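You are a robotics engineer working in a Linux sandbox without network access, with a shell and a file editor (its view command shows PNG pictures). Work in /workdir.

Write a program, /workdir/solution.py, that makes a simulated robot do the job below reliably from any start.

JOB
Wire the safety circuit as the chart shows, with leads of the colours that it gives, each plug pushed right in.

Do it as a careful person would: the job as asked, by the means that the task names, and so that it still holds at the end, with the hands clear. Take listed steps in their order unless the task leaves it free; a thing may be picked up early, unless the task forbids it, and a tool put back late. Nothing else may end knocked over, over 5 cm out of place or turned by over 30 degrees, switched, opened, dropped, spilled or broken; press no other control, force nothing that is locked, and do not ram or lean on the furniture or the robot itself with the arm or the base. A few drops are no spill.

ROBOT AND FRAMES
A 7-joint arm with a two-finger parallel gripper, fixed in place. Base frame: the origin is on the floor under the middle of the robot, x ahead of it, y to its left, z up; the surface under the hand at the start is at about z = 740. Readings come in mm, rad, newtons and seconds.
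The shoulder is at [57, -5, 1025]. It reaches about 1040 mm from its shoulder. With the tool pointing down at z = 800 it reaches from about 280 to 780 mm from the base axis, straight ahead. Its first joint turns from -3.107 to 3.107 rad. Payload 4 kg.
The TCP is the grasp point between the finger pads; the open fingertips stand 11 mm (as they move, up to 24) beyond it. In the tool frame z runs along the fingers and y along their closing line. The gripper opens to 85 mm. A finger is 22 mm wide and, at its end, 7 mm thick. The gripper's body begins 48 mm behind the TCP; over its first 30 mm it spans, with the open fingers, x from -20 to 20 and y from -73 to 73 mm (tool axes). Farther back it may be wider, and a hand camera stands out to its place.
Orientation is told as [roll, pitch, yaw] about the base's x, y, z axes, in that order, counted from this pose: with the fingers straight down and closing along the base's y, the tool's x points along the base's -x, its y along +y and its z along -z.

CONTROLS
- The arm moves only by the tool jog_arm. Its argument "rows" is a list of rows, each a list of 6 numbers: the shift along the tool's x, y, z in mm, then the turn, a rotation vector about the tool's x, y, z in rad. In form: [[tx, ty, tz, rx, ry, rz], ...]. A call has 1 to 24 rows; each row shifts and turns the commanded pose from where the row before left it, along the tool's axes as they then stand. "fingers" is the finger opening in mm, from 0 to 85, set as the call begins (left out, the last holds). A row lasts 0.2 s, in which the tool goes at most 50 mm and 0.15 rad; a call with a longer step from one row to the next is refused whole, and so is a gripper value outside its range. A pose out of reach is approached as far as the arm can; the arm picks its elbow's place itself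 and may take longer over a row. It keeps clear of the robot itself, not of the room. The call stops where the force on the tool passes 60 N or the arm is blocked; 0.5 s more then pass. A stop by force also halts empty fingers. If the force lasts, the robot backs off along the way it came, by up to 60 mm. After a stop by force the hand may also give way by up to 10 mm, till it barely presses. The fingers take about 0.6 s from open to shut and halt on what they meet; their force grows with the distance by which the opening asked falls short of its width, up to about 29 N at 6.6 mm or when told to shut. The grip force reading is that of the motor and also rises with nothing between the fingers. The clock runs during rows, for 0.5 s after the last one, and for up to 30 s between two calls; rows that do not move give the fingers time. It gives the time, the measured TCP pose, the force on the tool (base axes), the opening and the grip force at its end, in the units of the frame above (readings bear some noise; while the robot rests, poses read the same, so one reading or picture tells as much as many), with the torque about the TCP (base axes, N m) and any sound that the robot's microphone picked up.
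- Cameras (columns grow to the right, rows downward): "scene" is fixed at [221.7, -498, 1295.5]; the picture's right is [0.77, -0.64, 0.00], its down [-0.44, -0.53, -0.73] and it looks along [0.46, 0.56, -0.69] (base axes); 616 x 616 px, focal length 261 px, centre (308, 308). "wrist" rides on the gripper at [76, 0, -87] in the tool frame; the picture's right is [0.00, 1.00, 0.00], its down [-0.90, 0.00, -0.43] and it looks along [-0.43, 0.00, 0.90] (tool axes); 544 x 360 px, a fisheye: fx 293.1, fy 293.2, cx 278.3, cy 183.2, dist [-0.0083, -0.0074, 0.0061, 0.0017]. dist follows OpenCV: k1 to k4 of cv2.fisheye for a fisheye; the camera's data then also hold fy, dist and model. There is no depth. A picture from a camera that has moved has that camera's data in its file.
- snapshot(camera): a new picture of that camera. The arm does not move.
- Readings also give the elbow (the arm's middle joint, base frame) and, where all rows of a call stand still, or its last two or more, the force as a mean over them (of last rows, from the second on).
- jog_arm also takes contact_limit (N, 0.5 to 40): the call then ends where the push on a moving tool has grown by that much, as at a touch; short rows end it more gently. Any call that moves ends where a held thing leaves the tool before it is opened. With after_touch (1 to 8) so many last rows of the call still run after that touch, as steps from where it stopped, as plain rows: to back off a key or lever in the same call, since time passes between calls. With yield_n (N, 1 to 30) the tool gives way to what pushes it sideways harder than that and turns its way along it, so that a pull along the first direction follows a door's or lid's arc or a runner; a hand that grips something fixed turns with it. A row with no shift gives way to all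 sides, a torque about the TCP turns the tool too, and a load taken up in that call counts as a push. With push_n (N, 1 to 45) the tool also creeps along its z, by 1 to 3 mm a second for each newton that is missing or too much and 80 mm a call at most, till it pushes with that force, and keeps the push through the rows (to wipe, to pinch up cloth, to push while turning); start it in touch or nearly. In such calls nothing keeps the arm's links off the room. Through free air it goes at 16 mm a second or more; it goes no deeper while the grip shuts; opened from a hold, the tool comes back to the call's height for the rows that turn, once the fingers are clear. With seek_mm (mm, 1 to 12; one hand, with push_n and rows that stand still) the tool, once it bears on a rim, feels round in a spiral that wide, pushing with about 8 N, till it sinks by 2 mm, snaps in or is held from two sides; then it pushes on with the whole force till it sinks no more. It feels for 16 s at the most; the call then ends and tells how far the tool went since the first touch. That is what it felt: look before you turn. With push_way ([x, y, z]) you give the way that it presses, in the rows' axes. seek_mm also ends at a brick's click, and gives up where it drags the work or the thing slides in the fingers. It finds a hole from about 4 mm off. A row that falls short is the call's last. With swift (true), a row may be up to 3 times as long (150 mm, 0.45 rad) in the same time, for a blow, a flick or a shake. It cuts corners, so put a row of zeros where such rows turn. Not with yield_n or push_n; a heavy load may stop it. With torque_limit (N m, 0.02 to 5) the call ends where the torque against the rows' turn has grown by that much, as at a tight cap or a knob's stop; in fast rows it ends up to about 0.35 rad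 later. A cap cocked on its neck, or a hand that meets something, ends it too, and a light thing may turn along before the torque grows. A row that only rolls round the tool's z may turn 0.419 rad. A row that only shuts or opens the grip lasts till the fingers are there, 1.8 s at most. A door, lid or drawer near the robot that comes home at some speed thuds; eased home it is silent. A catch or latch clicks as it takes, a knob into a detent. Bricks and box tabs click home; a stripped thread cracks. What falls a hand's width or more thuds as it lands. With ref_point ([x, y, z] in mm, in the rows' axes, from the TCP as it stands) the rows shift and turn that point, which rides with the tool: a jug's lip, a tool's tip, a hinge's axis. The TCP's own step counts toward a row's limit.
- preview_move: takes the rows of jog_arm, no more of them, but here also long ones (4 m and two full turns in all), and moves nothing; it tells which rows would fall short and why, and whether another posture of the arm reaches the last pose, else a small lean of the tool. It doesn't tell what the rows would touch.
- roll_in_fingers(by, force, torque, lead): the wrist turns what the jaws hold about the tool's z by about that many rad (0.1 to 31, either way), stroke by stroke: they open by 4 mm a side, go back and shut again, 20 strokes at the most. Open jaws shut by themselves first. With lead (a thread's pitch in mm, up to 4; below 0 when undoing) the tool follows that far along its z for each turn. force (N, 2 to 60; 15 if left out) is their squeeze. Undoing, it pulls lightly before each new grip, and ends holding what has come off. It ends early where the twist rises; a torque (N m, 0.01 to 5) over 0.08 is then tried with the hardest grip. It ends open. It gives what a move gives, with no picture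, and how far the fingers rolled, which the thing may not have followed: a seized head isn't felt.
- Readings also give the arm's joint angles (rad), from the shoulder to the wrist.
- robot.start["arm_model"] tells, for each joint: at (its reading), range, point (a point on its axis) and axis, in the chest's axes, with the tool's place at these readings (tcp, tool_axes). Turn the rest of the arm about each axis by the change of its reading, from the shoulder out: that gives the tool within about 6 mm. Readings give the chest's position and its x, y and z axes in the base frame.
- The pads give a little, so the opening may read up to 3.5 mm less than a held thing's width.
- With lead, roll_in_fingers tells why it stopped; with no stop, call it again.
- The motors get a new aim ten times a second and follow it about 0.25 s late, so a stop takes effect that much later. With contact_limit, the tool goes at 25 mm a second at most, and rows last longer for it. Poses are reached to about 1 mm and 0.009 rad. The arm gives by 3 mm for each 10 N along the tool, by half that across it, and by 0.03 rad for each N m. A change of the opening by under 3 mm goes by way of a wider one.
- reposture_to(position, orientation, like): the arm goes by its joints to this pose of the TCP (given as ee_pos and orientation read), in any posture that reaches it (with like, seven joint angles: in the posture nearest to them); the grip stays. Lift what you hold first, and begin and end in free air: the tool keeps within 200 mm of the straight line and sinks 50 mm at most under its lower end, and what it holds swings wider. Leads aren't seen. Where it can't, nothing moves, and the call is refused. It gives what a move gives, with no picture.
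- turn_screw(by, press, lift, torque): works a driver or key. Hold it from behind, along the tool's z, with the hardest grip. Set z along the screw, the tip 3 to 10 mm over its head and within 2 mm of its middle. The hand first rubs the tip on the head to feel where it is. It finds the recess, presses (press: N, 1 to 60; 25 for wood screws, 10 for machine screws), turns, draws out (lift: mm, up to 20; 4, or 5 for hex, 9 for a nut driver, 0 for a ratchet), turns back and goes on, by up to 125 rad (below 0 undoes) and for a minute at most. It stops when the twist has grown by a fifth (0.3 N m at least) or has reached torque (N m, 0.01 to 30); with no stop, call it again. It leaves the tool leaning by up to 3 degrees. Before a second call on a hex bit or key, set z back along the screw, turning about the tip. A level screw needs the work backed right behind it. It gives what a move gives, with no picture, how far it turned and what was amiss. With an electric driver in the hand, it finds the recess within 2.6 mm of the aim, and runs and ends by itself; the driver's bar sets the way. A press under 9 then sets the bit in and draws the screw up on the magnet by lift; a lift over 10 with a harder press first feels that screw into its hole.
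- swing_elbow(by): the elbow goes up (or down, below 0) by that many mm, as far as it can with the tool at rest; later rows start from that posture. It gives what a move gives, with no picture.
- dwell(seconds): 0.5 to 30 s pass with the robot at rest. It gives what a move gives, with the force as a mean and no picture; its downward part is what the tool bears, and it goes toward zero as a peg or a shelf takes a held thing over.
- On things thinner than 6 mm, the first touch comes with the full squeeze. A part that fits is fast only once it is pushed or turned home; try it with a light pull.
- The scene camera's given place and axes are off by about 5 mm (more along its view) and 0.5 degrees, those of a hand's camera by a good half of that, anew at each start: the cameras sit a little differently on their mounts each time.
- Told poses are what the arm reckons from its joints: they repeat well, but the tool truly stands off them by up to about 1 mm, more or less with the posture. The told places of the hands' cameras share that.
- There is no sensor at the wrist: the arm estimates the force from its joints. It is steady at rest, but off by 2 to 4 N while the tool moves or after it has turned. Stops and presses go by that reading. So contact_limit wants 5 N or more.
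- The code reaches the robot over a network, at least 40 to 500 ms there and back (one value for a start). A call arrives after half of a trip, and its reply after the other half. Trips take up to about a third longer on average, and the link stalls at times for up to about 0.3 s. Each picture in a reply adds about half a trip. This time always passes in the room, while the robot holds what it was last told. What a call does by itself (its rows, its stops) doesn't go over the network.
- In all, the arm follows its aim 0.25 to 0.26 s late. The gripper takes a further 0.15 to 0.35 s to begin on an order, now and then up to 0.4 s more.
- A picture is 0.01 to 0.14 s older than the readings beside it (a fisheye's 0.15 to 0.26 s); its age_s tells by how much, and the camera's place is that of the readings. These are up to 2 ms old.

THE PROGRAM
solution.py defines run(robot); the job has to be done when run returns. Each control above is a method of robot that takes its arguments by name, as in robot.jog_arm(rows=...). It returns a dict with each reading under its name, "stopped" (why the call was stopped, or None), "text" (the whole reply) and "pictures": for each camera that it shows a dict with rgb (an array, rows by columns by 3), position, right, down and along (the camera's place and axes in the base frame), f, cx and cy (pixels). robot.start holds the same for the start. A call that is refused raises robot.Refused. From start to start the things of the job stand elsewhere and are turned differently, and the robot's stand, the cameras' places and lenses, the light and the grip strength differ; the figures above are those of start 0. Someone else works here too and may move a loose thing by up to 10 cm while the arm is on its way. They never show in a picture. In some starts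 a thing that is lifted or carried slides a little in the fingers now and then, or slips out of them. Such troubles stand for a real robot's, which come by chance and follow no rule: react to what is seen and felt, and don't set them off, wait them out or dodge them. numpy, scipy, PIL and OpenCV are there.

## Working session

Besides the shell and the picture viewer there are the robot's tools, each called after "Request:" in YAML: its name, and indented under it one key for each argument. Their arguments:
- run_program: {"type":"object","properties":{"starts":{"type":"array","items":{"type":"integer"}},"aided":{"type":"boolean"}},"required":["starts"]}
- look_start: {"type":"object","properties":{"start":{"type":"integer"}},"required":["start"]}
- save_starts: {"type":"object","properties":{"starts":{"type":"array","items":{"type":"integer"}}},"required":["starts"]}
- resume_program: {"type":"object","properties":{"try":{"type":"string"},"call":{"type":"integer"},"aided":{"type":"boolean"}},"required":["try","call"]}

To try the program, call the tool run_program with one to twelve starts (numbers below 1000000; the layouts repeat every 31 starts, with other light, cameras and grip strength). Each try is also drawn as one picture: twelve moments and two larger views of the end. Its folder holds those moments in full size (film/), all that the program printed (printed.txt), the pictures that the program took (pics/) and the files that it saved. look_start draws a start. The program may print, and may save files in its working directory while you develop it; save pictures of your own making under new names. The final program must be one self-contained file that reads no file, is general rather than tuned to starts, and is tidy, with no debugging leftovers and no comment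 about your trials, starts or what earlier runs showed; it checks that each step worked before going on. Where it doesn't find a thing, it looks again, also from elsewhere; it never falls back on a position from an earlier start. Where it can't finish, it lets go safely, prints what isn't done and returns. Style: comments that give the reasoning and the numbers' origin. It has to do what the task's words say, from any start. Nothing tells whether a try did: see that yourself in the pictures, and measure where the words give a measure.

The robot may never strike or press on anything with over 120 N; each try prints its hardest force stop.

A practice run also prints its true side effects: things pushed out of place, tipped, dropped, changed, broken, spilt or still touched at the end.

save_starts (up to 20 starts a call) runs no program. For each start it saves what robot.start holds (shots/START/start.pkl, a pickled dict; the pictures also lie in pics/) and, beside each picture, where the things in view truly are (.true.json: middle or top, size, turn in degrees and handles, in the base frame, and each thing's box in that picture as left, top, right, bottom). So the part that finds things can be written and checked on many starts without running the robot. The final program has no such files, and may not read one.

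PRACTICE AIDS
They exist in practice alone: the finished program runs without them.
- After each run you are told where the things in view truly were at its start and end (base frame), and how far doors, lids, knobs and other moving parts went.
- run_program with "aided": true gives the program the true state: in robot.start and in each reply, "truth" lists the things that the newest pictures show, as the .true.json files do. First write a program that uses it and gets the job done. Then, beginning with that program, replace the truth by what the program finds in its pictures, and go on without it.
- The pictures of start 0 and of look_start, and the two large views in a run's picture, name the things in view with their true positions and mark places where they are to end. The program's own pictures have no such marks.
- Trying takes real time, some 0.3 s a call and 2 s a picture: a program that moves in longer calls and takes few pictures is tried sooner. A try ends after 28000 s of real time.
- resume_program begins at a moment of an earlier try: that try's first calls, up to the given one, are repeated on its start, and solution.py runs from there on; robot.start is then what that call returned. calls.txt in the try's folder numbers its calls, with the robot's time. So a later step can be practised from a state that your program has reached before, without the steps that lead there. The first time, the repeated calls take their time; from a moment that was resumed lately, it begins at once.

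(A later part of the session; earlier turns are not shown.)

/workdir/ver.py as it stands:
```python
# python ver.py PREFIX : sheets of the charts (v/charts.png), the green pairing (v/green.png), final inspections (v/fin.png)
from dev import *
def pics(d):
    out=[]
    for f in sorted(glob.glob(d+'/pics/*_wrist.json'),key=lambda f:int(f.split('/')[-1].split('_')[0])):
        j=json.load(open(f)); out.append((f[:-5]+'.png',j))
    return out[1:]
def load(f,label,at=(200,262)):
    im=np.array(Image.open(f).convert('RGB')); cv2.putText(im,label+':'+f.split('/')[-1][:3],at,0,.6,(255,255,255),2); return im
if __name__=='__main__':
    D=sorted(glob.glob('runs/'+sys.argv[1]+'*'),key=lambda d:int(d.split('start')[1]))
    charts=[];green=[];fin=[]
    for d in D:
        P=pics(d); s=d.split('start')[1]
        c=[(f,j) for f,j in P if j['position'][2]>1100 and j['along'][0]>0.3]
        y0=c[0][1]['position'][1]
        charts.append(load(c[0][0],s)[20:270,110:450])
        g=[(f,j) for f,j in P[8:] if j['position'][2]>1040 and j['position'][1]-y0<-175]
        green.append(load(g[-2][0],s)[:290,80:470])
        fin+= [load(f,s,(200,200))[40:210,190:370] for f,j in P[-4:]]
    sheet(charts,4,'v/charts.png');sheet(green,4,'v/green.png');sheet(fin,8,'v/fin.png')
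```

Request:
run_program:
  starts: [822,817,818,819,820,821,823,824,825,826,853]

```text
start 822: the program ran to its end; ended at 1236 s after 639 calls; force stops 0; side effects: none; picture: runs/040_start822/film.png
truly, at the start (base frame, mm): red lead middle [503.0, 417.0, 743.0]; red plug middle [617.0, 409.0, 746.0], turned -104.0 degrees; red plug middle [607.0, 371.0, 746.0], turned -104.0 degrees; red lead middle [453.0, 300.0, 743.0]; red plug middle [563.0, 328.0, 746.0], turned -86.0 degrees; red plug middle [566.0, 288.0, 746.0], turned -86.0 degrees; yellow lead middle [469.0, 199.0, 743.0]; yellow plug middle [580.0, 230.0, 746.0], turned -85.0 degrees; yellow plug middle [583.0, 190.0, 746.0], turned -85.0 degrees; yellow lead middle [477.0, 57.0, 744.0]; yellow plug middle [572.0, 118.0, 746.0], turned -64.0 degrees; yellow plug middle [577.0, 105.0, 746.0], turned -59.0 degrees; blue lead middle [506.0, 11.0, 744.0]; blue plug middle [624.0, 0.0, 746.0], turned -101.0 degrees; blue plug middle [606.0, -38.0, 746.0], turned -104.0 degrees; blue lead middle [447.0, -138.0, 743.0]
truly, at the end (base frame, mm): red lead middle [577.0, 253.0, 760.0]; red plug middle [680.0, 339.0, 774.0], turned -90.0 degrees; red plug middle [680.0, 169.0, 774.0], turned -90.0 degrees; red lead middle [582.0, 202.0, 763.0]; red plug middle [680.0, 305.0, 774.0], turned -90.0 degrees; red plug middle [680.0, 101.0, 774.0], turned -90.0 degrees; yellow lead middle [572.0, 193.0, 758.0]; yellow plug middle [680.0, 252.0, 774.0], turned -90.0 degrees; yellow plug middle [680.0, 135.0, 774.0], turned -90.0 degrees; yellow lead middle [587.0, 121.0, 757.0]; yellow plug middle [680.0, 218.0, 774.0], turned -90.0 degrees; yellow plug middle [680.0, 33.0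, 774.0], turned -90.0 degrees; blue lead middle [581.0, -28.0, 754.0]; blue plug middle [680.0, 67.0, 774.0], turned -90.0 degrees; blue plug middle [681.0, -118.0, 774.0], turned -90.0 degrees; blue lead middle [571.0, -97.0, 762.0]
With a yellow lead, a finger came down on something.
With a yellow lead, a finger came down on something.
With a yellow lead, the hand was stopped on its way.
With a green lead, the plug cannot be pushed home the way that it is held.
All wires are made, and each plug was seen to be right in.

start 817: the program ran to its end; ended at 947 s after 518 calls; force stops 0; side effects: none; picture: runs/040_start817/film.png
truly, at the start (base frame, mm): red lead middle [554.0, 371.0, 743.0]; red plug middle [655.0, 318.0, 746.0], turned -128.0 degrees; red plug middle [631.0, 286.0, 746.0], turned -128.0 degrees; red lead middle [523.0, 212.0, 743.0]; red plug middle [637.0, 219.0, 746.0], turned -97.0 degrees; red plug middle [632.0, 179.0, 746.0], turned -97.0 degrees; yellow lead middle [477.0, 119.0, 743.0]; yellow plug middle [589.0, 139.0, 746.0], turned -90.0 degrees; yellow plug middle [589.0, 99.0, 746.0], turned -90.0 degrees; yellow lead middle [474.0, -74.0, 743.0]; yellow plug middle [575.0, -19.0, 746.0], turned -73.0 degrees; yellow plug middle [588.0, -57.0, 747.0], turned -74.0 degrees; blue lead middle [519.0, -96.0, 744.0]; blue plug middle [637.0, -113.0, 746.0], turned -108.0 degrees; blue plug middle [615.0, -151.0, 746.0], turned -104.0 degrees; blue lead middle [509.0, -215.0, 743.0]
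truly, at the end (base frame, mm): red lead middle [577.0, 154.0, 781.0]; red plug middle [680.0, 239.0, 774.0], turned -90.0 degrees; red plug middle [680.0, 69.0, 774.0], turned -90.0 degrees; red lead middle [582.0, 105.0, 779.0]; red plug middle [680.0, 205.0, 774.0], turned -90.0 degrees; red plug middle [680.0, 1.0, 774.0], turned -90.0 degrees; yellow lead middle [579.0, 99.0, 772.0]; yellow plug middle [680.0, 152.0, 774.0], turned -90.0 degrees; yellow plug middle [680.0, 35.0, 774.0], turned -90.0 degrees; yellow lead middle [580.0, 26.0, 758.0]; yellow plug middle [680.0, 118.0, 774.0], turned -90.0 degrees; yellow plug middle [680.0, -67.0, 774.0], turned -90.0 degrees; blue lead middle [580.0, -121.0, 760.0]; blue plug middle [680.0, -33.0, 774.0], turned -90.0 degrees; blue plug middle [681.0, -218.0, 774.0], turned -90.0 degrees; blue lead middle [572.0, -192.0, 759.0]
With a blue lead, not all blue plugs were found.
All wires are made, and each plug was seen to be right in.

start 818: the program ran to its end; ended at 889 s after 459 calls; force stops 0; side effects: none; picture: runs/040_start818/film.png
truly, at the start (base frame, mm): red lead middle [422.0, 550.0, 743.0]; red plug middle [536.0, 549.0, 746.0], turned -101.0 degrees; red plug middle [529.0, 509.0, 746.0], turned -101.0 degrees; red lead middle [459.0, 383.0, 743.0]; red plug middle [572.0, 404.0, 746.0], turned -89.0 degrees; red plug middle [572.0, 364.0, 746.0], turned -89.0 degrees; yellow lead middle [430.0, 296.0, 743.0]; yellow plug middle [540.0, 326.0, 746.0], turned -85.0 degrees; yellow plug middle [544.0, 286.0, 746.0], turned -85.0 degrees; yellow lead middle [431.0, 183.0, 743.0]; yellow plug middle [542.0, 213.0, 746.0], turned -86.0 degrees; yellow plug middle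 [545.0, 173.0, 746.0], turned -86.0 degrees; blue lead middle [428.0, 97.0, 743.0]; blue plug middle [540.0, 125.0, 746.0], turned -86.0 degrees; blue plug middle [543.0, 85.0, 746.0], turned -86.0 degrees; blue lead middle [402.0, -9.0, 743.0]
truly, at the end (base frame, mm): red lead middle [527.0, 353.0, 760.0]; red plug middle [630.0, 439.0, 774.0], turned -90.0 degrees; red plug middle [630.0, 269.0, 774.0], turned -90.0 degrees; red lead middle [535.0, 303.0, 764.0]; red plug middle [630.0, 405.0, 774.0], turned -90.0 degrees; red plug middle [630.0, 201.0, 774.0], turned -90.0 degrees; yellow lead middle [522.0, 294.0, 757.0]; yellow plug middle [630.0, 352.0, 774.0], turned -90.0 degrees; yellow plug middle [630.0, 235.0, 774.0], turned -90.0 degrees; yellow lead middle [530.0, 227.0, 758.0]; yellow plug middle [630.0, 318.0, 774.0], turned -90.0 degrees; yellow plug middle [630.0, 133.0, 774.0], turned -90.0 degrees; blue lead middle [529.0, 74.0, 761.0]; blue plug middle [630.0, 167.0, 774.0], turned -90.0 degrees; blue plug middle [630.0, -18.0, 774.0], turned -90.0 degrees; blue lead middle [522.0, 9.0, 758.0]
All wires are made, and each plug was seen to be right in.

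start 819: the program ran to its end; ended at 944 s after 433 calls; force stops 0; side effects: none; picture: runs/040_start819/film.png
truly, at the start (base frame, mm): red lead middle [558.0, 398.0, 743.0]; red plug middle [668.0, 367.0, 746.0], turned -116.0 degrees; red plug middle [651.0, 331.0, 746.0], turned -116.0 degrees; red lead middle [483.0, 213.0, 743.0]; red plug middle [580.0, 273.0, 746.0], turned -69.0 degrees; red plug middle [594.0, 236.0, 746.0], turned -68.0 degrees; yellow lead middle [545.0, 116.0, 743.0]; yellow plug middle [644.0, 173.0, 746.0], turned -70.0 degrees; yellow plug middle [657.0, 136.0, 746.0], turned -70.0 degrees; yellow lead middle [514.0, 25.0, 743.0]; yellow plug middle [626.0, 51.0, 746.0], turned -87.0 degrees; yellow plug middle [628.0, 11.0, 746.0], turned -87.0 degrees; blue lead middle [581.0, -56.0, 743.0]; blue plug middle [695.0, -41.0, 746.0], turned -92.0 degrees; blue plug middle [693.0, -81.0, 746.0], turned -92.0 degrees; blue lead middle [539.0, -183.0, 743.0]
truly, at the end (base frame, mm): red lead middle [628.0, 203.0, 761.0]; red plug middle [730.0, 289.0, 774.0], turned -90.0 degrees; red plug middle [730.0, 119.0, 774.0], turned -90.0 degrees; red lead middle [633.0, 153.0, 762.0]; red plug middle [730.0, 255.0, 774.0], turned -90.0 degrees; red plug middle [730.0, 51.0, 774.0], turned -90.0 degrees; yellow lead middle [622.0, 143.0, 757.0]; yellow plug middle [730.0, 202.0, 774.0], turned -90.0 degrees; yellow plug middle [730.0, 85.0, 774.0], turned -90.0 degrees; yellow lead middle [630.0, 77.0, 760.0]; yellow plug middle [730.0, 168.0, 774.0], turned -90.0 degrees; yellow plug middle [730.0, -17.0, 774.0], turned -90.0 degrees; blue lead middle [629.0, -77.0, 762.0]; blue plug middle [730.0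, 17.0, 774.0], turned -90.0 degrees; blue plug middle [731.0, -168.0, 774.0], turned -90.0 degrees; blue lead middle [622.0, -142.0, 757.0]
All wires are made, and each plug was seen to be right in.

start 820: the program ran to its end; ended at 852 s after 465 calls; force stops 0; side effects: none; picture: runs/040_start820/film.png
truly, at the start (base frame, mm): red lead middle [440.0, 411.0, 743.0]; red plug middle [553.0, 428.0, 746.0], turned -92.0 degrees; red plug middle [552.0, 388.0, 746.0], turned -92.0 degrees; red lead middle [401.0, 349.0, 743.0]; red plug middle [514.0, 330.0, 746.0], turned -110.0 degrees; red plug middle [500.0, 292.0, 746.0], turned -110.0 degrees; yellow lead middle [430.0, 241.0, 743.0]; yellow plug middle [544.0, 242.0, 746.0], turned -100.0 degrees; yellow plug middle [537.0, 203.0, 746.0], turned -100.0 degrees; yellow lead middle [420.0, 38.0, 744.0]; yellow plug middle [532.0, 72.0, 746.0], turned -82.0 degrees; yellow plug middle [531.0, 39.0, 746.0], turned -81.0 degrees; blue lead middle [428.0, -14.0, 744.0]; blue plug middle [541.0, -8.0, 746.0], turned -97.0 degrees; blue plug middle [539.0, -48.0, 746.0], turned -96.0 degrees; blue lead middle [441.0, -120.0, 743.0]
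truly, at the end (base frame, mm): red lead middle [527.0, 253.0, 762.0]; red plug middle [630.0, 339.0, 774.0], turned -90.0 degrees; red plug middle [630.0, 169.0, 774.0], turned -90.0 degrees; red lead middle [533.0, 203.0, 763.0]; red plug middle [630.0, 305.0, 774.0], turned -90.0 degrees; red plug middle [630.0, 101.0, 774.0], turned -90.0 degrees; yellow lead middle [522.0, 193.0, 758.0]; yellow plug middle [630.0, 252.0, 774.0], turned -90.0 degrees; yellow plug middle [630.0, 135.0, 774.0], turned -90.0 degrees; yellow lead middle [530.0, 125.0, 759.0]; yellow plug middle [630.0, 218.0, 774.0], turned -90.0 degrees; yellow plug middle [630.0, 33.0, 774.0], turned -90.0 degrees; blue lead middle [530.0, -23.0, 758.0]; blue plug middle [630.0, 67.0, 774.0], turned -90.0 degrees; blue plug middle [631.0, -118.0, 774.0], turned -90.0 degrees; blue lead middle [522.0, -96.0, 759.0]
All wires are made, and each plug was seen to be right in.

start 821: the program ran to its end; ended at 912 s after 472 calls; force stops 0; side effects: none; picture: runs/040_start821/film.png
truly, at the start (base frame, mm): red lead middle [352.0, 401.0, 743.0]; red plug middle [459.0, 359.0, 746.0], turned -121.0 degrees; red plug middle [438.0, 325.0, 746.0], turned -121.0 degrees; red lead middle [405.0, 282.0, 743.0]; red plug middle [517.0, 305.0, 746.0], turned -89.0 degrees; red plug middle [518.0, 265.0, 746.0], turned -89.0 degrees; yellow lead middle [373.0, 131.0, 743.0]; yellow plug middle [474.0, 184.0, 746.0], turned -73.0 degrees; yellow plug middle [486.0, 146.0, 746.0], turned -73.0 degrees; yellow lead middle [435.0, -6.0, 743.0]; yellow plug middle [548.0, 25.0, 746.0], turned -84.0 degrees; yellow plug middle [546.0, -15.0, 746.0], turned -85.0 degrees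; blue lead middle [369.0, -64.0, 743.0]; blue plug middle [479.0, -80.0, 746.0], turned -107.0 degrees; blue plug middle [478.0, -103.0, 746.0], turned -104.0 degrees; blue lead middle [384.0, -148.0, 743.0]
truly, at the end (base frame, mm): red lead middle [477.0, 202.0, 761.0]; red plug middle [580.0, 289.0, 774.0], turned -90.0 degrees; red plug middle [580.0, 119.0, 774.0], turned -90.0 degrees; red lead middle [483.0, 152.0, 763.0]; red plug middle [580.0, 255.0, 774.0], turned -90.0 degrees; red plug middle [580.0, 51.0, 774.0], turned -90.0 degrees; yellow lead middle [472.0, 143.0, 758.0]; yellow plug middle [580.0, 202.0, 774.0], turned -90.0 degrees; yellow plug middle [580.0, 85.0, 774.0], turned -90.0 degrees; yellow lead middle [479.0, 78.0, 761.0]; yellow plug middle [580.0, 168.0, 774.0], turned -90.0 degrees; yellow plug middle [581.0, -17.0, 774.0], turned -90.0 degrees; blue lead middle [479.0, -75.0, 760.0]; blue plug middle [580.0, 17.0, 774.0], turned -90.0 degrees; blue plug middle [580.0, -168.0, 774.0], turned -90.0 degrees; blue lead middle [472.0, -142.0, 759.0]
With a blue lead, a finger came down on something.
All wires are made, and each plug was seen to be right in.

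start 823: the program ran to its end; ended at 885 s after 458 calls; force stops 0; side effects: none; picture: runs/040_start823/film.png
truly, at the start (base frame, mm): red lead middle [449.0, 490.0, 743.0]; red plug middle [561.0, 466.0, 746.0], turned -112.0 degrees; red plug middle [545.0, 429.0, 746.0], turned -112.0 degrees; red lead middle [406.0, 294.0, 743.0]; red plug middle [512.0, 335.0, 746.0], turned -76.0 degrees; red plug middle [519.0, 299.0, 746.0], turned -82.0 degrees; yellow lead middle [381.0, 233.0, 744.0]; yellow plug middle [492.0, 228.0, 746.0], turned -102.0 degrees; yellow plug middle [490.0, 195.0, 746.0], turned -103.0 degrees; yellow lead middle [389.0, 126.0, 743.0]; yellow plug middle [502.0, 149.0, 746.0], turned -89.0 degrees; yellow plug middle [502.0, 109.0, 746.0], turned -89.0 degrees; blue lead middle [428.0, 26.0, 743.0]; blue plug middle [540.0, -1.0, 746.0], turned -114.0 degrees; blue plug middle [524.0, -38.0, 746.0], turned -114.0 degrees; blue lead middle [361.0, -128.0, 743.0]
truly, at the end (base frame, mm): red lead middle [477.0, 253.0, 760.0]; red plug middle [580.0, 339.0, 774.0], turned -90.0 degrees; red plug middle [580.0, 169.0, 774.0], turned -90.0 degrees; red lead middle [483.0, 203.0, 762.0]; red plug middle [580.0, 305.0, 774.0], turned -90.0 degrees; red plug middle [580.0, 101.0, 774.0], turned -90.0 degrees; yellow lead middle [472.0, 193.0, 757.0]; yellow plug middle [580.0, 252.0, 774.0], turned -90.0 degrees; yellow plug middle [580.0, 135.0, 774.0], turned -90.0 degrees; yellow lead middle [479.0, 126.0, 762.0]; yellow plug middle [580.0, 218.0, 774.0], turned -90.0 degrees; yellow plug middle [580.0, 33.0, 774.0], turned -90.0 degrees; blue lead middle [479.0, -24.0, 760.0]; blue plug middle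 [580.0, 67.0, 774.0], turned -90.0 degrees; blue plug middle [580.0, -118.0, 774.0], turned -90.0 degrees; blue lead middle [473.0, -93.0, 755.0]
All wires are made, and each plug was seen to be right in.

start 824: the program ran to its end; ended at 791 s after 429 calls; force stops 0; side effects: none; picture: runs/040_start824/film.png
truly, at the start (base frame, mm): red lead middle [536.0, 488.0, 743.0]; red plug middle [648.0, 466.0, 746.0], turned -111.0 degrees; red plug middle [634.0, 429.0, 746.0], turned -111.0 degrees; red lead middle [433.0, 346.0, 743.0]; red plug middle [547.0, 352.0, 746.0], turned -97.0 degrees; red plug middle [542.0, 313.0, 746.0], turned -97.0 degrees; yellow lead middle [477.0, 199.0, 743.0]; yellow plug middle [588.0, 226.0, 746.0], turned -87.0 degrees; yellow plug middle [591.0, 186.0, 746.0], turned -87.0 degrees; yellow lead middle [481.0, 117.0, 743.0]; yellow plug middle [594.0, 100.0, 746.0], turned -109.0 degrees; yellow plug middle [581.0, 62.0, 746.0], turned -109.0 degrees; blue lead middle [457.0, -39.0, 743.0]; blue plug middle [565.0, 1.0, 746.0], turned -80.0 degrees; blue plug middle [572.0, -38.0, 746.0], turned -80.0 degrees; blue lead middle [443.0, -131.0, 743.0]
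truly, at the end (base frame, mm): red lead middle [527.0, 253.0, 762.0]; red plug middle [630.0, 339.0, 774.0], turned -90.0 degrees; red plug middle [630.0, 169.0, 774.0], turned -90.0 degrees; red lead middle [534.0, 197.0, 760.0]; red plug middle [630.0, 305.0, 774.0], turned -90.0 degrees; red plug middle [630.0, 101.0, 774.0], turned -90.0 degrees; yellow lead middle [523.0, 201.0, 759.0]; yellow plug middle [630.0, 252.0, 774.0], turned -90.0 degrees; yellow plug middle [630.0, 135.0, 774.0], turned -90.0 degrees; yellow lead middle [530.0, 129.0, 759.0]; yellow plug middle [630.0, 218.0, 774.0], turned -90.0 degrees; yellow plug middle [630.0, 33.0, 774.0], turned -90.0 degrees; blue lead middle [528.0, -25.0, 763.0]; blue plug middle [630.0, 67.0, 774.0], turned -90.0 degrees; blue plug middle [631.0, -118.0, 774.0], turned -90.0 degrees; blue lead middle [522.0, -93.0, 758.0]
All wires are made, and each plug was seen to be right in.

start 825: the program ran to its end; ended at 781 s after 441 calls; force stops 0; side effects: none; picture: runs/040_start825/film.png
truly, at the start (base frame, mm): red lead middle [481.0, 496.0, 743.0]; red plug middle [594.0, 517.0, 746.0], turned -90.0 degrees; red plug middle [594.0, 477.0, 746.0], turned -90.0 degrees; red lead middle [340.0, 416.0, 743.0]; red plug middle [441.0, 361.0, 746.0], turned -129.0 degrees; red plug middle [415.0, 330.0, 746.0], turned -129.0 degrees; yellow lead middle [413.0, 233.0, 743.0]; yellow plug middle [522.0, 267.0, 746.0], turned -83.0 degrees; yellow plug middle [527.0, 227.0, 746.0], turned -83.0 degrees; yellow lead middle [345.0, 140.0, 743.0]; yellow plug middle [459.0, 155.0, 746.0], turned -93.0 degrees; yellow plug middle [457.0, 115.0, 746.0], turned -93.0 degrees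; blue lead middle [430.0, 30.0, 743.0]; blue plug middle [537.0, 74.0, 746.0], turned -78.0 degrees; blue plug middle [545.0, 34.0, 746.0], turned -78.0 degrees; blue lead middle [390.0, -58.0, 743.0]
truly, at the end (base frame, mm): red lead middle [477.0, 303.0, 760.0]; red plug middle [580.0, 389.0, 774.0], turned -90.0 degrees; red plug middle [580.0, 219.0, 774.0], turned -90.0 degrees; red lead middle [483.0, 252.0, 763.0]; red plug middle [580.0, 355.0, 774.0], turned -90.0 degrees; red plug middle [580.0, 151.0, 774.0], turned -90.0 degrees; yellow lead middle [472.0, 242.0, 758.0]; yellow plug middle [580.0, 302.0, 774.0], turned -90.0 degrees; yellow plug middle [580.0, 185.0, 774.0], turned -90.0 degrees; yellow lead middle [479.0, 177.0, 762.0]; yellow plug middle [580.0, 268.0, 774.0], turned -90.0 degrees; yellow plug middle [580.0, 83.0, 774.0], turned -90.0 degrees; blue lead middle [478.0, 23.0, 763.0]; blue plug middle [580.0, 117.0, 774.0], turned -90.0 degrees; blue plug middle [580.0, -68.0, 774.0], turned -90.0 degrees; blue lead middle [472.0, -43.0, 758.0]
All wires are made, and each plug was seen to be right in.

start 826: the program ran to its end; ended at 805 s after 450 calls; force stops 0; side effects: none; picture: runs/040_start826/film.png
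truly, at the start (base frame, mm): red lead middle [382.0, 453.0, 743.0]; red plug middle [496.0, 467.0, 746.0], turned -93.0 degrees; red plug middle [493.0, 427.0, 746.0], turned -93.0 degrees; red lead middle [384.0, 292.0, 743.0]; red plug middle [479.0, 355.0, 746.0], turned -67.0 degrees; red plug middle [495.0, 319.0, 746.0], turned -67.0 degrees; yellow lead middle [482.0, 254.0, 743.0]; yellow plug middle [581.0, 313.0, 746.0], turned -70.0 degrees; yellow plug middle [595.0, 275.0, 746.0], turned -70.0 degrees; yellow lead middle [448.0, 127.0, 743.0]; yellow plug middle [531.0, 205.0, 746.0], turned -60.0 degrees; yellow plug middle [554.0, 171.0, 746.0], turned -58.0 degrees; blue lead middle [439.0, 123.0, 746.0]; blue plug middle [549.0, 96.0, 747.0], turned -113.0 degrees; blue plug middle [537.0, 60.0, 747.0], turned -116.0 degrees; blue lead middle [477.0, 2.0, 743.0]
truly, at the end (base frame, mm): red lead middle [528.0, 303.0, 759.0]; red plug middle [630.0, 389.0, 774.0], turned -90.0 degrees; red plug middle [630.0, 219.0, 774.0], turned -90.0 degrees; red lead middle [534.0, 252.0, 759.0]; red plug middle [630.0, 355.0, 774.0], turned -90.0 degrees; red plug middle [630.0, 151.0, 774.0], turned -90.0 degrees; yellow lead middle [522.0, 246.0, 760.0]; yellow plug middle [630.0, 302.0, 774.0], turned -90.0 degrees; yellow plug middle [630.0, 185.0, 774.0], turned -90.0 degrees; yellow lead middle [530.0, 175.0, 757.0]; yellow plug middle [630.0, 268.0, 774.0], turned -90.0 degrees; yellow plug middle [630.0, 83.0, 774.0], turned -90.0 degrees; blue lead middle [529.0, 24.0, 760.0]; blue plug middle [630.0, 117.0, 774.0], turned -90.0 degrees; blue plug middle [630.0, -68.0, 774.0], turned -90.0 degrees; blue lead middle [522.0, -44.0, 758.0]
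All wires are made, and each plug was seen to be right in.

start 853: the program ran to its end; ended at 1293 s after 640 calls; force stops 0; side effects: none; picture: runs/040_start853/film.png
truly, at the start (base frame, mm): red lead middle [503.0, 417.0, 743.0]; red plug middle [617.0, 409.0, 746.0], turned -104.0 degrees; red plug middle [607.0, 371.0, 746.0], turned -104.0 degrees; red lead middle [453.0, 300.0, 743.0]; red plug middle [563.0, 328.0, 746.0], turned -86.0 degrees; red plug middle [566.0, 288.0, 746.0], turned -86.0 degrees; yellow lead middle [469.0, 199.0, 743.0]; yellow plug middle [580.0, 230.0, 746.0], turned -85.0 degrees; yellow plug middle [583.0, 190.0, 746.0], turned -85.0 degrees; yellow lead middle [477.0, 57.0, 744.0]; yellow plug middle [572.0, 118.0, 746.0], turned -64.0 degrees; yellow plug middle [577.0, 105.0, 746.0], turned -59.0 degrees; blue lead middle [506.0, 11.0, 744.0]; blue plug middle [624.0, 0.0, 746.0], turned -101.0 degrees; blue plug middle [606.0, -38.0, 746.0], turned -104.0 degrees; blue lead middle [447.0, -138.0, 743.0]
truly, at the end (base frame, mm): red lead middle [577.0, 253.0, 761.0]; red plug middle [680.0, 339.0, 774.0], turned -90.0 degrees; red plug middle [680.0, 169.0, 774.0], turned -90.0 degrees; red lead middle [583.0, 203.0, 763.0]; red plug middle [680.0, 305.0, 774.0], turned -90.0 degrees; red plug middle [680.0, 101.0, 774.0], turned -90.0 degrees; yellow lead middle [572.0, 193.0, 758.0]; yellow plug middle [680.0, 252.0, 774.0], turned -90.0 degrees; yellow plug middle [680.0, 135.0, 774.0], turned -90.0 degrees; yellow lead middle [587.0, 121.0, 757.0]; yellow plug middle [680.0, 218.0, 774.0], turned -90.0 degrees; yellow plug middle [680.0, 33.0, 774.0], turned -90.0 degrees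; blue lead middle [580.0, -28.0, 755.0]; blue plug middle [680.0, 67.0, 774.0], turned -90.0 degrees; blue plug middle [681.0, -118.0, 774.0], turned -90.0 degrees; blue lead middle [573.0, -95.0, 766.0]
With a yellow lead, a finger came down on something.
With a yellow lead, a finger came down on something.
With a yellow lead, a finger came down on something.
With a yellow lead, a finger came down on something.
All wires are made, and each plug was seen to be right in.
```

```bash
cd /workdir && python ver.py 040
```

```text
(no output)
```

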